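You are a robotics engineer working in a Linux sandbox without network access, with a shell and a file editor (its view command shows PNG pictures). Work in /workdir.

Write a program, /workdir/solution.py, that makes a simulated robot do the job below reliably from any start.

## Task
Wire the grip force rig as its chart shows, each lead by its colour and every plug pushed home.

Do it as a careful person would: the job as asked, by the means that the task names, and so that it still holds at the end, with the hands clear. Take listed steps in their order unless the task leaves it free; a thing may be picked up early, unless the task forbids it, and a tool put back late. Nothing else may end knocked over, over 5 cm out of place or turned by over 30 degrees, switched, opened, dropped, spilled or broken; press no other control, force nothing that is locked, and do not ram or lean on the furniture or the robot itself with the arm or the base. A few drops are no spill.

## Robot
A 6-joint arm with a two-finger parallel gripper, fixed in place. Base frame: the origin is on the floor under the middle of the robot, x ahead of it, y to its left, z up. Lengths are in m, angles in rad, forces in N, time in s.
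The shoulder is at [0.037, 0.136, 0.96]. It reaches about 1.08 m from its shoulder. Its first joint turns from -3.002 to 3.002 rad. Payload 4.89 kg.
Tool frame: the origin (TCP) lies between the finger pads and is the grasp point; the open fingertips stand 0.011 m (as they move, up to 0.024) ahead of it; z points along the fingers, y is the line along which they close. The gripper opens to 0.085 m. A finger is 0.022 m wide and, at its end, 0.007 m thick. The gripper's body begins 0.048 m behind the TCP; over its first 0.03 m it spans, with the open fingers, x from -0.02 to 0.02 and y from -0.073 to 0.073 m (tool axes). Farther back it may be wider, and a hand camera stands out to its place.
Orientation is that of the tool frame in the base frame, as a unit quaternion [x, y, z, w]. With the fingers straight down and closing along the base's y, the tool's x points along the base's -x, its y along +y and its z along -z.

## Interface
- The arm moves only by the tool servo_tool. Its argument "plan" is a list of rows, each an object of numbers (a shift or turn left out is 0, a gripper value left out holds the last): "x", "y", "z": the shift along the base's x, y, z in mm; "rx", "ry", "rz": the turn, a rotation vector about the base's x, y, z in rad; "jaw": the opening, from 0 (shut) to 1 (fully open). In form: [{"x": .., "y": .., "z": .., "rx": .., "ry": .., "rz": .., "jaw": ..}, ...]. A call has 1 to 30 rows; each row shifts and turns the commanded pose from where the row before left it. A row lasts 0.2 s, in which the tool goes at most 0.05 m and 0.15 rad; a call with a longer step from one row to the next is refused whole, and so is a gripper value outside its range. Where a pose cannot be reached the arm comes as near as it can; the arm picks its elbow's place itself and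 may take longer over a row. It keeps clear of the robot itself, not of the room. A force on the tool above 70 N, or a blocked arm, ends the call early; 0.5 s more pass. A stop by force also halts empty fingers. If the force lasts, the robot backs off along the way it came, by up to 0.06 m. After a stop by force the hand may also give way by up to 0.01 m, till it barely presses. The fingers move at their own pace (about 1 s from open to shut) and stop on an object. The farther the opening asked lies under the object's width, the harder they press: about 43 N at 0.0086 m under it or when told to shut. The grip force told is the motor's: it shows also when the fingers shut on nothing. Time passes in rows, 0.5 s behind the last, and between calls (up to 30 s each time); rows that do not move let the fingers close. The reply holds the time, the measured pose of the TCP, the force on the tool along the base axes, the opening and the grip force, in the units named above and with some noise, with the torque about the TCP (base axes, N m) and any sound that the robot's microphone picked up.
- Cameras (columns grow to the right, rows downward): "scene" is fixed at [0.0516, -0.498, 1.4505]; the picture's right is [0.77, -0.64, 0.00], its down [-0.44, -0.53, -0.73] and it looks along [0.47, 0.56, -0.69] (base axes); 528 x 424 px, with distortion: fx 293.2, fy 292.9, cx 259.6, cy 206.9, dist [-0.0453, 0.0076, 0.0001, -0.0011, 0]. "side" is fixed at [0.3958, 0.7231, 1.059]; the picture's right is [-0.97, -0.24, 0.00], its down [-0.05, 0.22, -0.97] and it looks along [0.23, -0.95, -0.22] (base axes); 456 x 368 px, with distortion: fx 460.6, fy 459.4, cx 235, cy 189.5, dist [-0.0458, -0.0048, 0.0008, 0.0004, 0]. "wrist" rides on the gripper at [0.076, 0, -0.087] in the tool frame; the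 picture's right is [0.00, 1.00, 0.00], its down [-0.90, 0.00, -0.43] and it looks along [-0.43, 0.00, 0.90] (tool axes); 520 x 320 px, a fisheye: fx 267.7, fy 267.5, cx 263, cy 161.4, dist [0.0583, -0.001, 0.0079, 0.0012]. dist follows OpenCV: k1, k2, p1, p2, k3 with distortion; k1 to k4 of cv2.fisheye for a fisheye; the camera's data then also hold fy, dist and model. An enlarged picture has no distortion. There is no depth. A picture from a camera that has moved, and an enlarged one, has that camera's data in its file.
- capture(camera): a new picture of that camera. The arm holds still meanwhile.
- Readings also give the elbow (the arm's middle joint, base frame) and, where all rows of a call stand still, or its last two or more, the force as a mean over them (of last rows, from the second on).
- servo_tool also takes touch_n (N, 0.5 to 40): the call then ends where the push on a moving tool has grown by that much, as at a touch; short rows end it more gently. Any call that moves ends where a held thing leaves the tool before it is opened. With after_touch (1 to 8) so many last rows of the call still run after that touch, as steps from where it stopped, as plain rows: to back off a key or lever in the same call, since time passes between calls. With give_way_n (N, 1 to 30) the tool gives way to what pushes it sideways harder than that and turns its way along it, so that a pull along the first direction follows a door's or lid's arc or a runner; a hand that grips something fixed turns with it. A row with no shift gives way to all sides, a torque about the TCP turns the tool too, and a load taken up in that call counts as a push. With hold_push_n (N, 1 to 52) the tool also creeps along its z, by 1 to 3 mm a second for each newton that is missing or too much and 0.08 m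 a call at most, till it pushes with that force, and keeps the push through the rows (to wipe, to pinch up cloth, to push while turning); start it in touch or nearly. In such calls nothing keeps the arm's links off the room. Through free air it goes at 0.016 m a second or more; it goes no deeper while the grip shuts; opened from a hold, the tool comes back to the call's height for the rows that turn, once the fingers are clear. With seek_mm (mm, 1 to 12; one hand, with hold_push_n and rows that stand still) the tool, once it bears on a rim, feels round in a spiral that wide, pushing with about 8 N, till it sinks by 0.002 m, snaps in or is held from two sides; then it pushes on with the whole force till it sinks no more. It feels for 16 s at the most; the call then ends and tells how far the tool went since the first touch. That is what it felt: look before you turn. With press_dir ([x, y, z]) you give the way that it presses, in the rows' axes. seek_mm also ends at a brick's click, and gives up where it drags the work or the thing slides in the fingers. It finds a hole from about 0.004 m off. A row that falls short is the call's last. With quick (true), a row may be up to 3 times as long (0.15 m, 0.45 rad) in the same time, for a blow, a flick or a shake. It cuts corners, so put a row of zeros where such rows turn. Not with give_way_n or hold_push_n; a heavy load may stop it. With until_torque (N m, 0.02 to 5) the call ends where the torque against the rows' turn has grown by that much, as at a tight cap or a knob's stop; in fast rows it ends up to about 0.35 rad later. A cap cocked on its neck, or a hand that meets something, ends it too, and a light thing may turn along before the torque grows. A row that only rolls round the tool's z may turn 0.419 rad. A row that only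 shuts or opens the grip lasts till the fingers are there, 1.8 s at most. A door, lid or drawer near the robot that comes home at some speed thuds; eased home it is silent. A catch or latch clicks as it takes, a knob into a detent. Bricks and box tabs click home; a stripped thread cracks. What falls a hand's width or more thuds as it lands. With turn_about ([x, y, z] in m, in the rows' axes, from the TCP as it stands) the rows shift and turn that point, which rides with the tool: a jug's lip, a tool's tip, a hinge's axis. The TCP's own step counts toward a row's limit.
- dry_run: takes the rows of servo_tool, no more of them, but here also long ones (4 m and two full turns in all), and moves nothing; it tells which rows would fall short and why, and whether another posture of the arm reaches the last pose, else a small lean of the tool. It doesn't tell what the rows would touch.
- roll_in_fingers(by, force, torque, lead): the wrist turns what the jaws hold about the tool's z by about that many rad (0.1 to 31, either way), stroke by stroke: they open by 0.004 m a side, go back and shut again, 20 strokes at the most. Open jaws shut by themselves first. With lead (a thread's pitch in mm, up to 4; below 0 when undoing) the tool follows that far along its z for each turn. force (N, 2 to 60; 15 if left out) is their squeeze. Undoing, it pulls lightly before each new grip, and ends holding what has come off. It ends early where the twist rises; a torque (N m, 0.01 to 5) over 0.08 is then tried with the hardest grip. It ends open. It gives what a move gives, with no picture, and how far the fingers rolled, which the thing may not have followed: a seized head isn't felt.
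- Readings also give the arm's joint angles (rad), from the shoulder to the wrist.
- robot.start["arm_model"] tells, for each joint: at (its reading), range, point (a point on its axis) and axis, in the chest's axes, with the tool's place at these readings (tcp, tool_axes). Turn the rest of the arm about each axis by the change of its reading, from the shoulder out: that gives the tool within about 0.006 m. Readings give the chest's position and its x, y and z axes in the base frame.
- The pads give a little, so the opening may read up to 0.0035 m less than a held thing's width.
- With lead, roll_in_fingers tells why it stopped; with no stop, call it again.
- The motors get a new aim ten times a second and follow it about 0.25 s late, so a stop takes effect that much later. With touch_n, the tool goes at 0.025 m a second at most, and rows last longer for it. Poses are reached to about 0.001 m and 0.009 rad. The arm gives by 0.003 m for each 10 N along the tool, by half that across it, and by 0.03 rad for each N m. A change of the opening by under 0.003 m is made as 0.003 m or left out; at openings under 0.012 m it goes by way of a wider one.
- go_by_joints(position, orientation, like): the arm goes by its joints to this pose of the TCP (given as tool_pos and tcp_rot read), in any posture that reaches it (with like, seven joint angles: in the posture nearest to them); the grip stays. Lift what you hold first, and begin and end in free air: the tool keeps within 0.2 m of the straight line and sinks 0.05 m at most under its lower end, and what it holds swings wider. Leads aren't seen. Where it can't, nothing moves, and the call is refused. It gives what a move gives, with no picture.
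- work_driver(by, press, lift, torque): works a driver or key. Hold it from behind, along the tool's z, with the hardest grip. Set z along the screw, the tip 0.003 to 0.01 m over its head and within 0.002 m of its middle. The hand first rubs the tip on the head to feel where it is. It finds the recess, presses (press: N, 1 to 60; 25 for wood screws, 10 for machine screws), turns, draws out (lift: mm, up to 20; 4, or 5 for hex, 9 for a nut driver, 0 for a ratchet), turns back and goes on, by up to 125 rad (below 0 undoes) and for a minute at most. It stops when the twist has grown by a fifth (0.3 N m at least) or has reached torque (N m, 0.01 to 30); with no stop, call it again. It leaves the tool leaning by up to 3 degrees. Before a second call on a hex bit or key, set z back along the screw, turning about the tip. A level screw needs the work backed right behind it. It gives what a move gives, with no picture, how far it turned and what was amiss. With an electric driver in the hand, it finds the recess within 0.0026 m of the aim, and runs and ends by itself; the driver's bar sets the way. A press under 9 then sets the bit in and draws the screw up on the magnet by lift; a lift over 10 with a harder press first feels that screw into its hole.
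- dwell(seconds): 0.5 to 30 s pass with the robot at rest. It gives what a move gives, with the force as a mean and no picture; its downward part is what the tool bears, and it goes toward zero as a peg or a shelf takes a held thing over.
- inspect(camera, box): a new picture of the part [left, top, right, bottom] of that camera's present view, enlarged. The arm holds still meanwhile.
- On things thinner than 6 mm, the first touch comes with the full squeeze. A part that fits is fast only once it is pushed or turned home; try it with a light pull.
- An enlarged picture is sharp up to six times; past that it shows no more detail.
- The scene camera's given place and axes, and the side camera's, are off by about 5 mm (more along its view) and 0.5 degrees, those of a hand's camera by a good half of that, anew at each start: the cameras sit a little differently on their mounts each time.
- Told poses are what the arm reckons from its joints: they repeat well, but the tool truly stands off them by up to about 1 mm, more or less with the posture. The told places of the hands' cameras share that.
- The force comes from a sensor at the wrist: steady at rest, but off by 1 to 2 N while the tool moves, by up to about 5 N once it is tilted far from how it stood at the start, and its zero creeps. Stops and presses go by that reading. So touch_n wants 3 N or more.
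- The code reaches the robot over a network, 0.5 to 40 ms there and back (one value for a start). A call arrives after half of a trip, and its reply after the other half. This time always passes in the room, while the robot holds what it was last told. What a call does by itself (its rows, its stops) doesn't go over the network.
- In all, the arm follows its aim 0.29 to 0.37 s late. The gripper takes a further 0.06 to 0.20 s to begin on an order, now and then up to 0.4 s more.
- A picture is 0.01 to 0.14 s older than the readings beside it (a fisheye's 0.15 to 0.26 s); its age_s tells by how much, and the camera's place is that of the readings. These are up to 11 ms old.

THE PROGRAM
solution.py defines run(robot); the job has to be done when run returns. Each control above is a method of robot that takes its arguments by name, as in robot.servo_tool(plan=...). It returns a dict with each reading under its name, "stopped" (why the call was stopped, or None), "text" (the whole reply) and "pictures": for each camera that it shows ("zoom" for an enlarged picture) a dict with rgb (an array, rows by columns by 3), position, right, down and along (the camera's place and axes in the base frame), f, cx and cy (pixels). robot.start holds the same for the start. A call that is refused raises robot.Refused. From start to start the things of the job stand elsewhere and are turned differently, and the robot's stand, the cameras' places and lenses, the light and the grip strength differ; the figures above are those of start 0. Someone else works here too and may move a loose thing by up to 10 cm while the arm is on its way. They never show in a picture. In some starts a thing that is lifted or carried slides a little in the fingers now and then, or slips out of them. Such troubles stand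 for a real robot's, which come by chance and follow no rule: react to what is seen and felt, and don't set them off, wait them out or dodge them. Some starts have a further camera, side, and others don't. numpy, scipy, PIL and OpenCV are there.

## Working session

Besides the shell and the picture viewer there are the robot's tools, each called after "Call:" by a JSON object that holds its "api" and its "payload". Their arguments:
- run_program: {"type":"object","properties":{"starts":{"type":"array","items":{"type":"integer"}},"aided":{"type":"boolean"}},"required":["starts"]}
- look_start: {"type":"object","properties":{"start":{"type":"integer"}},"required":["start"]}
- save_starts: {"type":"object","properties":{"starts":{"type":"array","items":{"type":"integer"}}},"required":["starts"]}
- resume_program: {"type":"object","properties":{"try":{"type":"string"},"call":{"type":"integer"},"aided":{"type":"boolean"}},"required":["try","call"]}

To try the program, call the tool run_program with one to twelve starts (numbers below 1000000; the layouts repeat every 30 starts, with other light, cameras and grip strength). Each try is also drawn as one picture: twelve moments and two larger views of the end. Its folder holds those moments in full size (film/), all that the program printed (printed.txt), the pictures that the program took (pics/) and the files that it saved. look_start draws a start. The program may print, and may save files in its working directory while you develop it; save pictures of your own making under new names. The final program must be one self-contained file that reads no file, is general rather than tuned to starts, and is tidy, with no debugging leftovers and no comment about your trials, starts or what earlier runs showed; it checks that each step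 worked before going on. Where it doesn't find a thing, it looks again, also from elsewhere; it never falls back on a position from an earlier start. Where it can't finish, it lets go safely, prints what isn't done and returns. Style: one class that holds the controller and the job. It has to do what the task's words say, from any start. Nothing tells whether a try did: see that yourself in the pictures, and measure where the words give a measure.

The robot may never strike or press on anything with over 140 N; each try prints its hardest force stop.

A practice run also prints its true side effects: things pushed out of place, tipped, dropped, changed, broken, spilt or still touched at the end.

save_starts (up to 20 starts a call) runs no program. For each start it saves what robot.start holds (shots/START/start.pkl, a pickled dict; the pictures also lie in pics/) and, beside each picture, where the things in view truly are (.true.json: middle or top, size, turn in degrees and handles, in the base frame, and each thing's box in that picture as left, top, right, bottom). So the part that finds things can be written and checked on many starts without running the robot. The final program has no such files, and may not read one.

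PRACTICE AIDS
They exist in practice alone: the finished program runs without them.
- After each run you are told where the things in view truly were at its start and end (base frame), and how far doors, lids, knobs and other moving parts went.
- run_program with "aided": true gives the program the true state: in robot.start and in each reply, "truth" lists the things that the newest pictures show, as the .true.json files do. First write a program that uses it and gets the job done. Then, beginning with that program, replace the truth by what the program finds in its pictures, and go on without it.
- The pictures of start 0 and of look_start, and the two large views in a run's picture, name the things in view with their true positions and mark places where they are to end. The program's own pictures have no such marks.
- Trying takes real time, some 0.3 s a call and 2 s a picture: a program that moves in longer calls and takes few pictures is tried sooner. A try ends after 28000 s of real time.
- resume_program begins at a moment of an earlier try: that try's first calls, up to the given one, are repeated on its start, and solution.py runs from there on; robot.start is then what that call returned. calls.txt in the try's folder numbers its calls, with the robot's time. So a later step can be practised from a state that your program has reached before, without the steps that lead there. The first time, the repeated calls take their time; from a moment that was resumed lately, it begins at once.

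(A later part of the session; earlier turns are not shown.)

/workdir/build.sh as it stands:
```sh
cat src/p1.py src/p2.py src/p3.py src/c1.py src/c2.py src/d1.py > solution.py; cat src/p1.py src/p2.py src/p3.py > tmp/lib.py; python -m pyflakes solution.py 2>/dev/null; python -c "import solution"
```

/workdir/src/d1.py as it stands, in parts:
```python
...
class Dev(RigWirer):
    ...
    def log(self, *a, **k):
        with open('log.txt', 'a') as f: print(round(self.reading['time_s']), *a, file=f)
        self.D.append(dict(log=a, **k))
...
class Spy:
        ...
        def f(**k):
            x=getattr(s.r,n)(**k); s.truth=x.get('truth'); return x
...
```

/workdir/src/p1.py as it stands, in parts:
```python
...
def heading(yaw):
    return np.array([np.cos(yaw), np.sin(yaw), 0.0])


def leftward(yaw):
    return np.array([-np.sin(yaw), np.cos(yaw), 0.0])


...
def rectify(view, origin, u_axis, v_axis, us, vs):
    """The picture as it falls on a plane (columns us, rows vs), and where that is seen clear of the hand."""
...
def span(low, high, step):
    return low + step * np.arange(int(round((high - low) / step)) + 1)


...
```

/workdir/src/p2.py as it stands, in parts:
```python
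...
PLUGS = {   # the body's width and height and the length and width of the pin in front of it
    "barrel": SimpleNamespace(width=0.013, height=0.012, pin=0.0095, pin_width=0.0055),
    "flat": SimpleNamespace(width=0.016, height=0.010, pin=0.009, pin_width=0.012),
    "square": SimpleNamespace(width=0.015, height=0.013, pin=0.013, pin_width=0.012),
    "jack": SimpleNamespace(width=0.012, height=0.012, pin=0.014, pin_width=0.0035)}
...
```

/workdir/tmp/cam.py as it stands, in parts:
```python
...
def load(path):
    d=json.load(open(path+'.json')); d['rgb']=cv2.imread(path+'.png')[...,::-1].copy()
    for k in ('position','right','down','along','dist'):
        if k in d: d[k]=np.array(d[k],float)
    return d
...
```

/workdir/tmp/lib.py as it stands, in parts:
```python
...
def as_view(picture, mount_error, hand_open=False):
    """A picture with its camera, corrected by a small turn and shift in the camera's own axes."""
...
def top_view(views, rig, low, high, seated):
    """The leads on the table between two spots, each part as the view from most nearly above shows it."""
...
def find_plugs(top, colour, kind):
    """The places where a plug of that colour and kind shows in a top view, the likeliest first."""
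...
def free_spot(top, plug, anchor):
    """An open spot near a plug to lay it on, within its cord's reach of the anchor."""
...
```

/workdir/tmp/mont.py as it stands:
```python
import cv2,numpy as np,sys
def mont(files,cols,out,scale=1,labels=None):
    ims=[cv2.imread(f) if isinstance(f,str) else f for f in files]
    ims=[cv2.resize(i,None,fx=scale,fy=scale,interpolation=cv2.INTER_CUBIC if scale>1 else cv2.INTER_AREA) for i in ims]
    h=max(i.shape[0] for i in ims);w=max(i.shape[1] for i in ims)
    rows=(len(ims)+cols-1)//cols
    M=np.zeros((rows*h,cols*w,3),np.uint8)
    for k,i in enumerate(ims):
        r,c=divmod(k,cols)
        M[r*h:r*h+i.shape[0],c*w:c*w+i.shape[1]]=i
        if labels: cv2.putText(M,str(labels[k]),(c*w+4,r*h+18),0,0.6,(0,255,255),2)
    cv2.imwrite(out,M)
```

View /workdir/tmp/a.png

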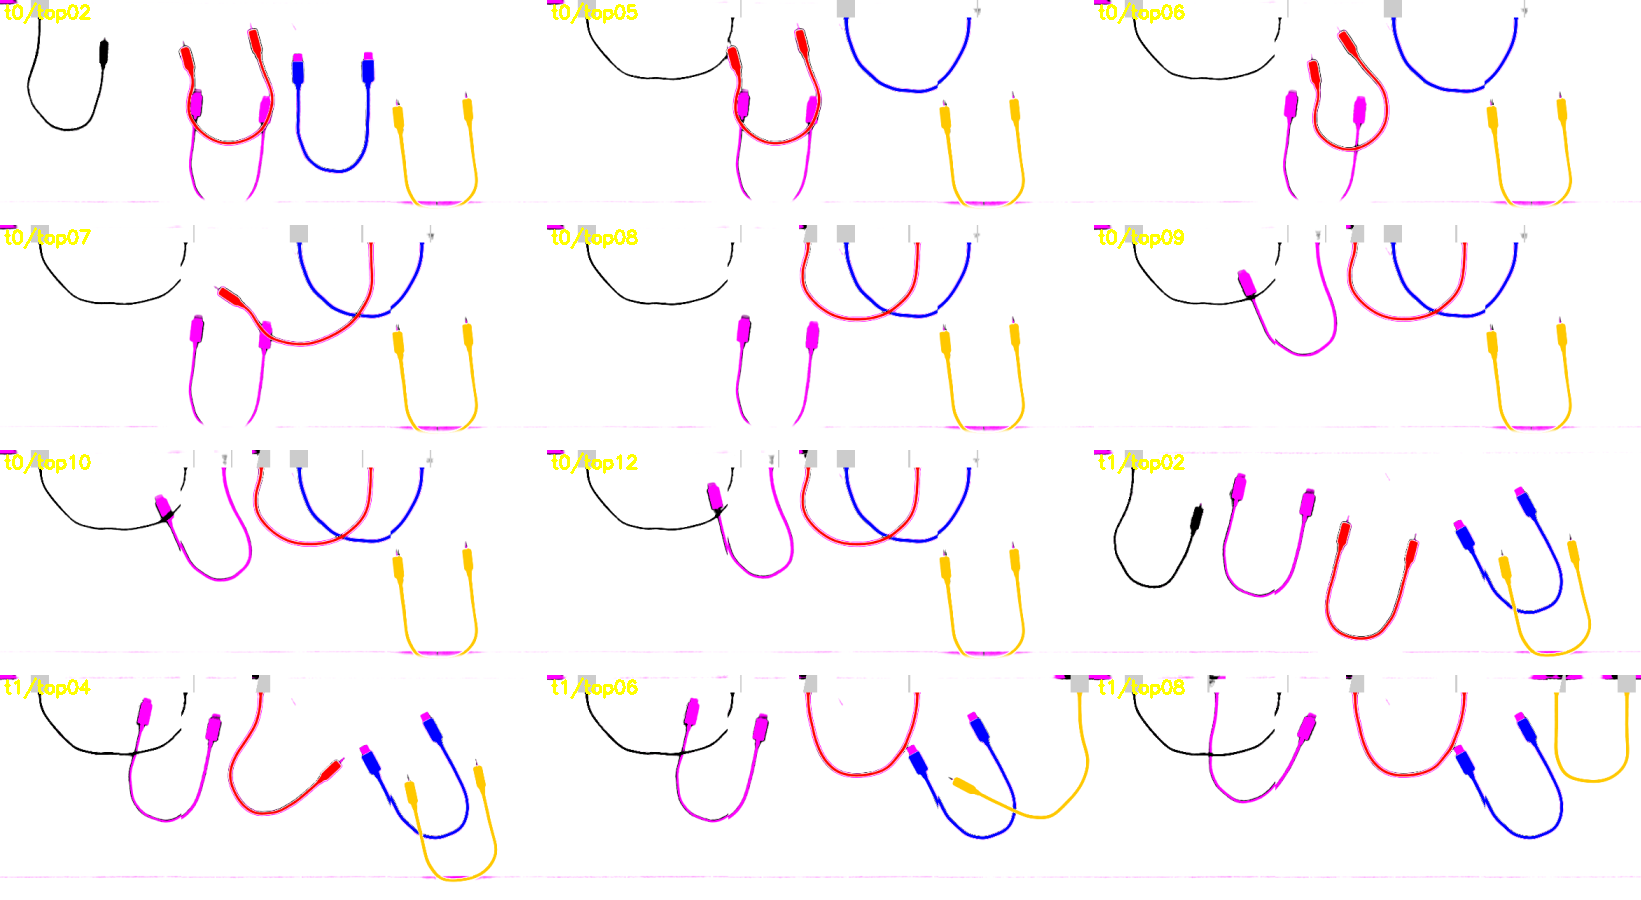

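```bash
cd /workdir && cat > tmp/rp.py <<'E'
import sys,glob,json,pickle;sys.path.insert(0,'/workdir/tmp')
from mont import *
from lib import *
np.set_printoptions(precision=3,suppress=True,linewidth=170)
def pic(f):
    d=json.load(open(f[:-4]+'.json')); d['rgb']=cv2.imread(f)[...,::-1].copy(); return d
def calls(run):
    return [(int(l.split()[0]),float(l.split()[1]),l.split()[3]) for l in open(f'runs/{run}/calls.txt')]
def zooms(run,t0,t1):
    return [f for n,t,k in calls(run) if t0<=t<=t1 and k=='inspect' for f in glob.glob(f'runs/{run}/pics/{n:03d}_zoom.png')]
def data(run): return pickle.load(open(f'runs/{run}/data.pkl','rb'))
E
cat > tmp/t8.py <<'E'
from rp import *
run='010_start0';D=data(run);S=[d for d in D if 'tag' in d];rig,err=S[0]['rig'],S[0]['err']
Z=zooms(run,422,441);print(Z)
top=top_view([as_view(pic(f),err) for f in Z[-4:-1]],rig,(-0.15,0),(0.85,0.32),{0,2,3,4,5,6,7})
p=find_plugs(top,'grey','flat')[0];print(p,free_spot(top,p,(0.265,0.04)))
for d in S[::-1]:
    for t in d['truth']:
        if 'lead' in t['name'] and d['tag']=='B' and t['top_z']>0.77: print(t['name'],t['centre'],t['corners'])
    if d is S[-12]: break
Z2=zooms(run,441,504)
mont([Z[-1],Z2[3],Z2[-1]],3,'tmp/a.png',0.9)
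E
python tmp/t8.py
```

```text
['runs/010_start0/pics/310_zoom.png']Traceback (most recent call last):
  File "/workdir/tmp/t8.py", line 5, in <module>
    p=find_plugs(top,'grey','flat')[0];print(p,free_spot(top,p,(0.265,0.04)))
      ~~~~~~~~~~~~~~~~~~~~~~~~~~~~~^^^
IndexError: list index out of range
```

View /workdir/tmp/a.png

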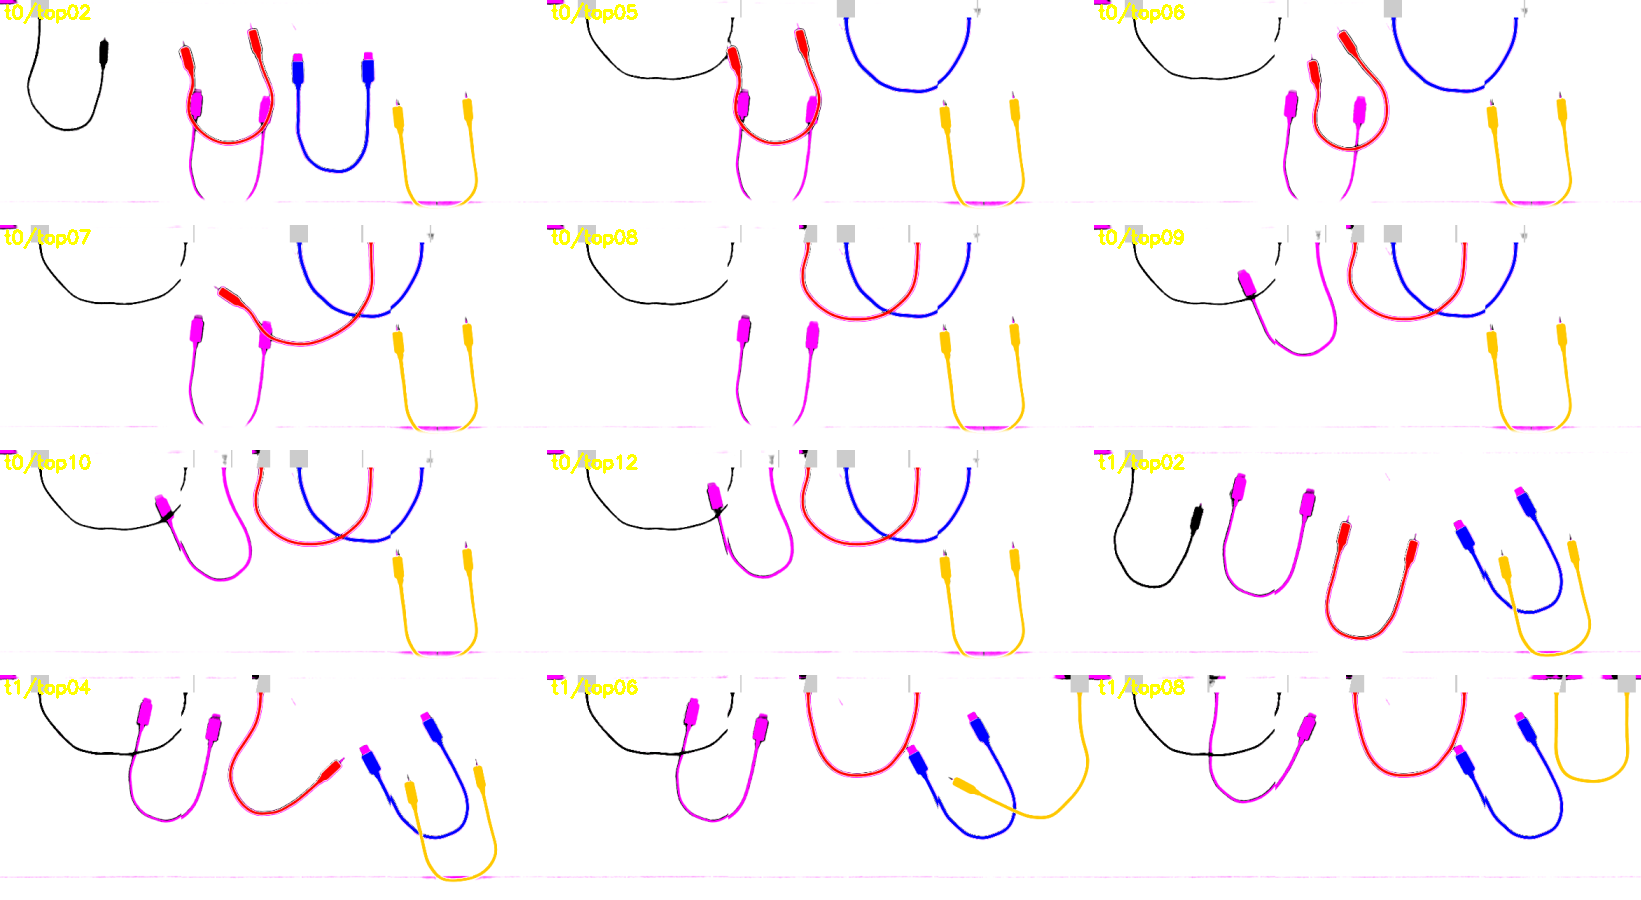

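```bash
cd /workdir && python - <<'E'
s=open('tmp/rp.py').read()
a=s.index("def zooms");b=s.index("def data")
s=s[:a]+'''def zooms(run,t0,t1):
    F=sorted(glob.glob(f'runs/{run}/pics/*_zoom.png'),key=lambda f:int(f.split('/')[-1].split('_')[0]))
    C=[c for c in calls(run) if c[2]=='inspect']
    if len(F)!=len(C): print('count',len(F),len(C))
    return [f for f,c in zip(F,C) if t0<=c[1]<=t1]
'''+s[b:]
open('tmp/rp.py','w').write(s)
E
python tmp/t8.py 2>&1 | tail -12
```

```text
['runs/010_start0/pics/349_zoom.png', 'runs/010_start0/pics/353_zoom.png', 'runs/010_start0/pics/355_zoom.png', 'runs/010_start0/pics/357_zoom.png', 'runs/010_start0/pics/359_zoom.png']
namespace(colour='grey', kind='flat', score=np.float32(0.8627677), angle=np.float64(0.4188790204786391), spot=array([0.159, 0.085])) [0.212 0.105]
black lead [0.676, 0.108, 0.767] [[0.728, 0.0, 0.778], [0.728, 0.215, 0.778], [0.672, 0.184, 0.767], [0.669, 0.035, 0.766]]
grey lead [0.591, -0.02, 0.766] [[0.671, -0.05, 0.806], [0.643, 0.039, 0.746], [0.548, 0.003, 0.745], [0.555, -0.055, 0.769]]
red lead [0.665, -0.168, 0.772] [[0.728, -0.245, 0.778], [0.728, -0.1, 0.778], [0.652, -0.106, 0.773], [0.652, -0.227, 0.772]]
blue lead [0.669, -0.242, 0.766] [[0.728, -0.335, 0.779], [0.728, -0.15, 0.778], [0.667, -0.171, 0.766], [0.657, -0.303, 0.764]]
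black lead [0.676, 0.108, 0.767] [[0.728, 0.0, 0.778], [0.728, 0.215, 0.778], [0.672, 0.184, 0.767], [0.669, 0.035, 0.766]]
red lead [0.636, -0.179, 0.786] [[0.728, -0.245, 0.778], [0.664, -0.1, 0.805], [0.596, -0.123, 0.794], [0.661, -0.241, 0.777]]
blue lead [0.669, -0.242, 0.766] [[0.728, -0.335, 0.779], [0.728, -0.15, 0.778], [0.667, -0.171, 0.766], [0.657, -0.303, 0.764]]
black lead [0.676, 0.108, 0.767] [[0.728, 0.0, 0.778], [0.728, 0.215, 0.778], [0.672, 0.184, 0.767], [0.669, 0.035, 0.766]]
red lead [0.599, -0.165, 0.772] [[0.666, -0.244, 0.806], [0.645, -0.061, 0.747], [0.588, -0.095, 0.751], [0.598, -0.232, 0.795]]
blue lead [0.669, -0.242, 0.766] [[0.728, -0.335, 0.779], [0.728, -0.15, 0.778], [0.667, -0.171, 0.766], [0.657, -0.303, 0.764]]
```

```bash
cd /workdir && cat > tmp/t9.py <<'E'
from rp import *
ims=[];lab=[]
for run,idx in (('010_start0',(0,2,4,5,6)),('010_start1',(2,4,6))):
    S=[d for d in data(run) if 'tag' in d]
    for k in idx:
        for d in S[4*k:4*k+4:2]:
            ims.append(d['pic']['rgb'][:,130:390,::-1]); lab.append(d['colour'][:4]+d['tag'])
mont(ims,8,'tmp/a.png',0.8,lab)
E
python tmp/t9.py && echo ok
```

```text
ok
```

View /workdir/tmp/a.png

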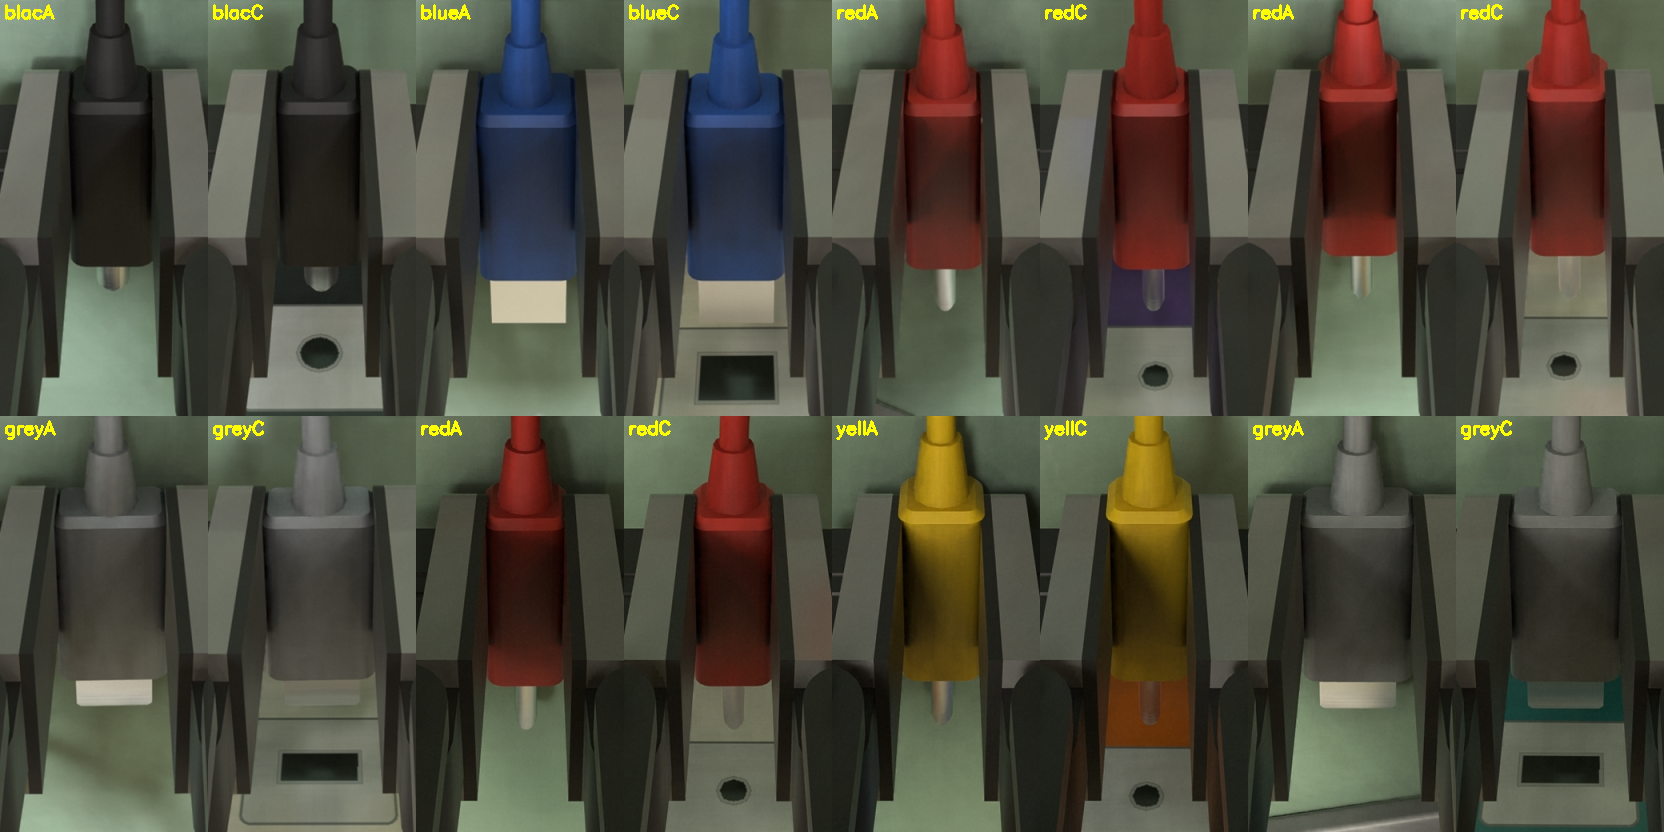

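```bash
cd /workdir && cat > src/p4.py <<'E'


# ---------------------------------------------------------------- a plug in the fingers

TOP_LENGTH = 0.0288         # of the body's top, from the bright bevel at its rear to its front


def held_edges(view, top_middle, yaw, shape):
    """How far ahead of their expected middle the rear bevel and the front of a held plug's top show."""
    step = 0.0001
    aheads = span(-0.024, 0.024, step)
    image, _, _ = rectify(view, top_middle, leftward(yaw), heading(yaw),
                          span(-shape.width / 2 + 0.002, shape.width / 2 - 0.002, 0.0002), aheads)
    slope = np.gradient(cv2.GaussianBlur(np.log(image + 12), (0, 0), 2.5), axis=0) / (step * 1000)
    dimming = -np.percentile(slope.max(axis=2) + slope.min(axis=2), 65, axis=1) / 2
    change = np.linalg.norm(slope, axis=2).mean(axis=1)
    rear = np.argmax(np.where(aheads < -0.005, dimming, 0))
    front = np.argmax(np.where(abs(aheads - aheads[rear] - TOP_LENGTH) < 0.0045, change, 0))
    return aheads[rear], aheads[front], dimming[rear], change[front]
E
sed -i 's#src/p3.py#src/p3.py src/p4.py#g' build.sh; sh build.sh
cat > tmp/t10.py <<'E'
from rp import *
for run in sys.argv[1:]:
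    D=data(run)
    for d in D:
        if 'below' in d: below,front=d['below'],d['front']; print(); print(d['log'][1][:4],d['log'][2],end=' ')
        if 'tag' not in d or d['tag']=='D': continue
        sh=PLUGS[d['kind']]; R=Rotation.from_quat(d['quat']); a=R.as_matrix()[:,1]; yaw=np.arctan2(-a[0],a[1])
        mid=d['pos']+R.apply([-(front-0.015),0,below-sh.height/2])
        r,f,s1,s2=held_edges(as_view(d['pic'],d['err']),mid,yaw,sh)
        T=min((t for t in d['truth'] if t['name']==d['colour']+' plug'),key=lambda t:np.linalg.norm(t['centre']-d['pos']))
        e=R.inv().apply(T['centre']-d['pos']); tf=-e[0]-(sh.pin-0.009)/2+0.015-front
        print(f"| {r*1e3:5.1f} {f*1e3:4.1f} L{(f-r)*1e3:.1f} {s1:.1f} {s2:.1f} T{tf*1e3:4.1f},{(e[2]-below)*1e3:4.1f},{T['tilt']}",end=' ')
E
python tmp/t10.py 010_start0 010_start1
```

```text
blac 0 | -14.0 14.6 L28.6 0.7 2.3 T-0.2,-0.3,90 | -14.1 14.4 L28.5 0.7 1.4 T 0.4,-0.8,90 | -13.7 14.8 L28.5 0.7 0.8 T 0.2,-0.0,90 
blac 2 | -14.5 14.0 L28.5 0.8 2.2 T-0.3,-0.4,90 | -14.4 14.3 L28.7 0.6 2.7 T-0.2,-0.3,90 | -14.0 14.7 L28.7 0.6 2.4 T 0.3,-0.5,90 
blue 5 | -13.3 15.3 L28.6 0.6 2.2 T 0.8,-0.8,90 | -13.4 15.2 L28.6 0.5 2.2 T 0.5,-0.3,90 | -13.3 15.2 L28.5 0.5 2.1 T 1.1,-0.2,90 
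blue 7 | -13.4 15.1 L28.5 0.7 2.4 T 0.9,-0.8,90 | -13.1 15.5 L28.6 0.8 2.1 T 0.9,-0.0,90 | -12.9 15.6 L28.5 0.9 1.9 T 0.5,-0.2,90 
red 6 | -13.9 14.6 L28.5 0.5 1.2 T-0.4,-0.3,90 | -14.0 14.4 L28.4 0.9 1.4 T 0.2,-0.3,89 | -13.9 14.7 L28.6 1.0 1.1 T 0.5,-0.5,90 
red 4 | -14.8 13.7 L28.5 0.5 1.4 T-2.1,-0.3,90 | -15.7 12.8 L28.5 0.5 1.9 T-1.9, 0.1,90 | -15.8 12.7 L28.5 0.5 1.7 T-2.0, 0.1,90 
grey 3 | -13.5 15.1 L28.6 0.6 1.6 T 0.9,-0.4,90 | -13.3 15.3 L28.6 0.4 1.6 T 0.3,-0.5,90 | -13.6 15.1 L28.7 0.4 0.7 T 0.5,-0.4,90 
blac 0 | -13.7 14.7 L28.4 0.6 2.0 T-1.8, 0.2,90 | -13.5 15.1 L28.6 0.4 1.7 T-2.1, 0.3,90 | -13.3 15.2 L28.5 0.5 1.1 T-1.4,-0.0,90 
blac 2 | -13.2 15.2 L28.4 0.4 2.3 T-1.4, 0.2,90 | -12.5 16.1 L28.6 0.2 3.1 T-0.9, 0.1,91 | -12.6 15.8 L28.4 0.2 2.7 T-1.5,-0.3,91 
red 4 | -13.7 14.7 L28.4 0.5 1.4 T-1.3, 0.2,90 | -13.7 14.8 L28.5 0.3 2.6 T-2.0,-0.3,90 | -13.4 15.0 L28.4 0.4 2.2 T-1.4, 0.2,90 
red 6 | -14.4 13.9 L28.3 0.5 1.2 T-2.1, 0.2,90 | -13.3 15.2 L28.5 0.4 1.7 T-1.3, 0.3,90 | -13.4 15.1 L28.5 0.4 1.2 T-0.8, 0.3,90 
yell 9 | -14.8 13.7 L28.5 0.5 1.3 T-2.9, 0.2,90 | -15.0 13.4 L28.4 0.5 1.4 T-2.4, 1.0,90 | -15.0 13.3 L28.3 0.5 0.6 T-2.6, 0.0,90 
yell 8 | -14.2 14.2 L28.4 0.8 1.2 T-1.9, 0.2,90 | -13.5 14.7 L28.2 0.5 1.4 T-2.1,-0.2,89 | -13.8 14.3 L28.1 0.5 1.2 T-1.8,-0.3,89 
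grey 1 | -13.2 15.3 L28.5 0.4 1.7 T-1.1, 0.2,90 | -12.9 15.5 L28.4 0.3 1.9 T-0.9,-0.0,90 | -13.0 15.4 L28.4 0.3 0.5 T-0.8, 0.1,90 
```

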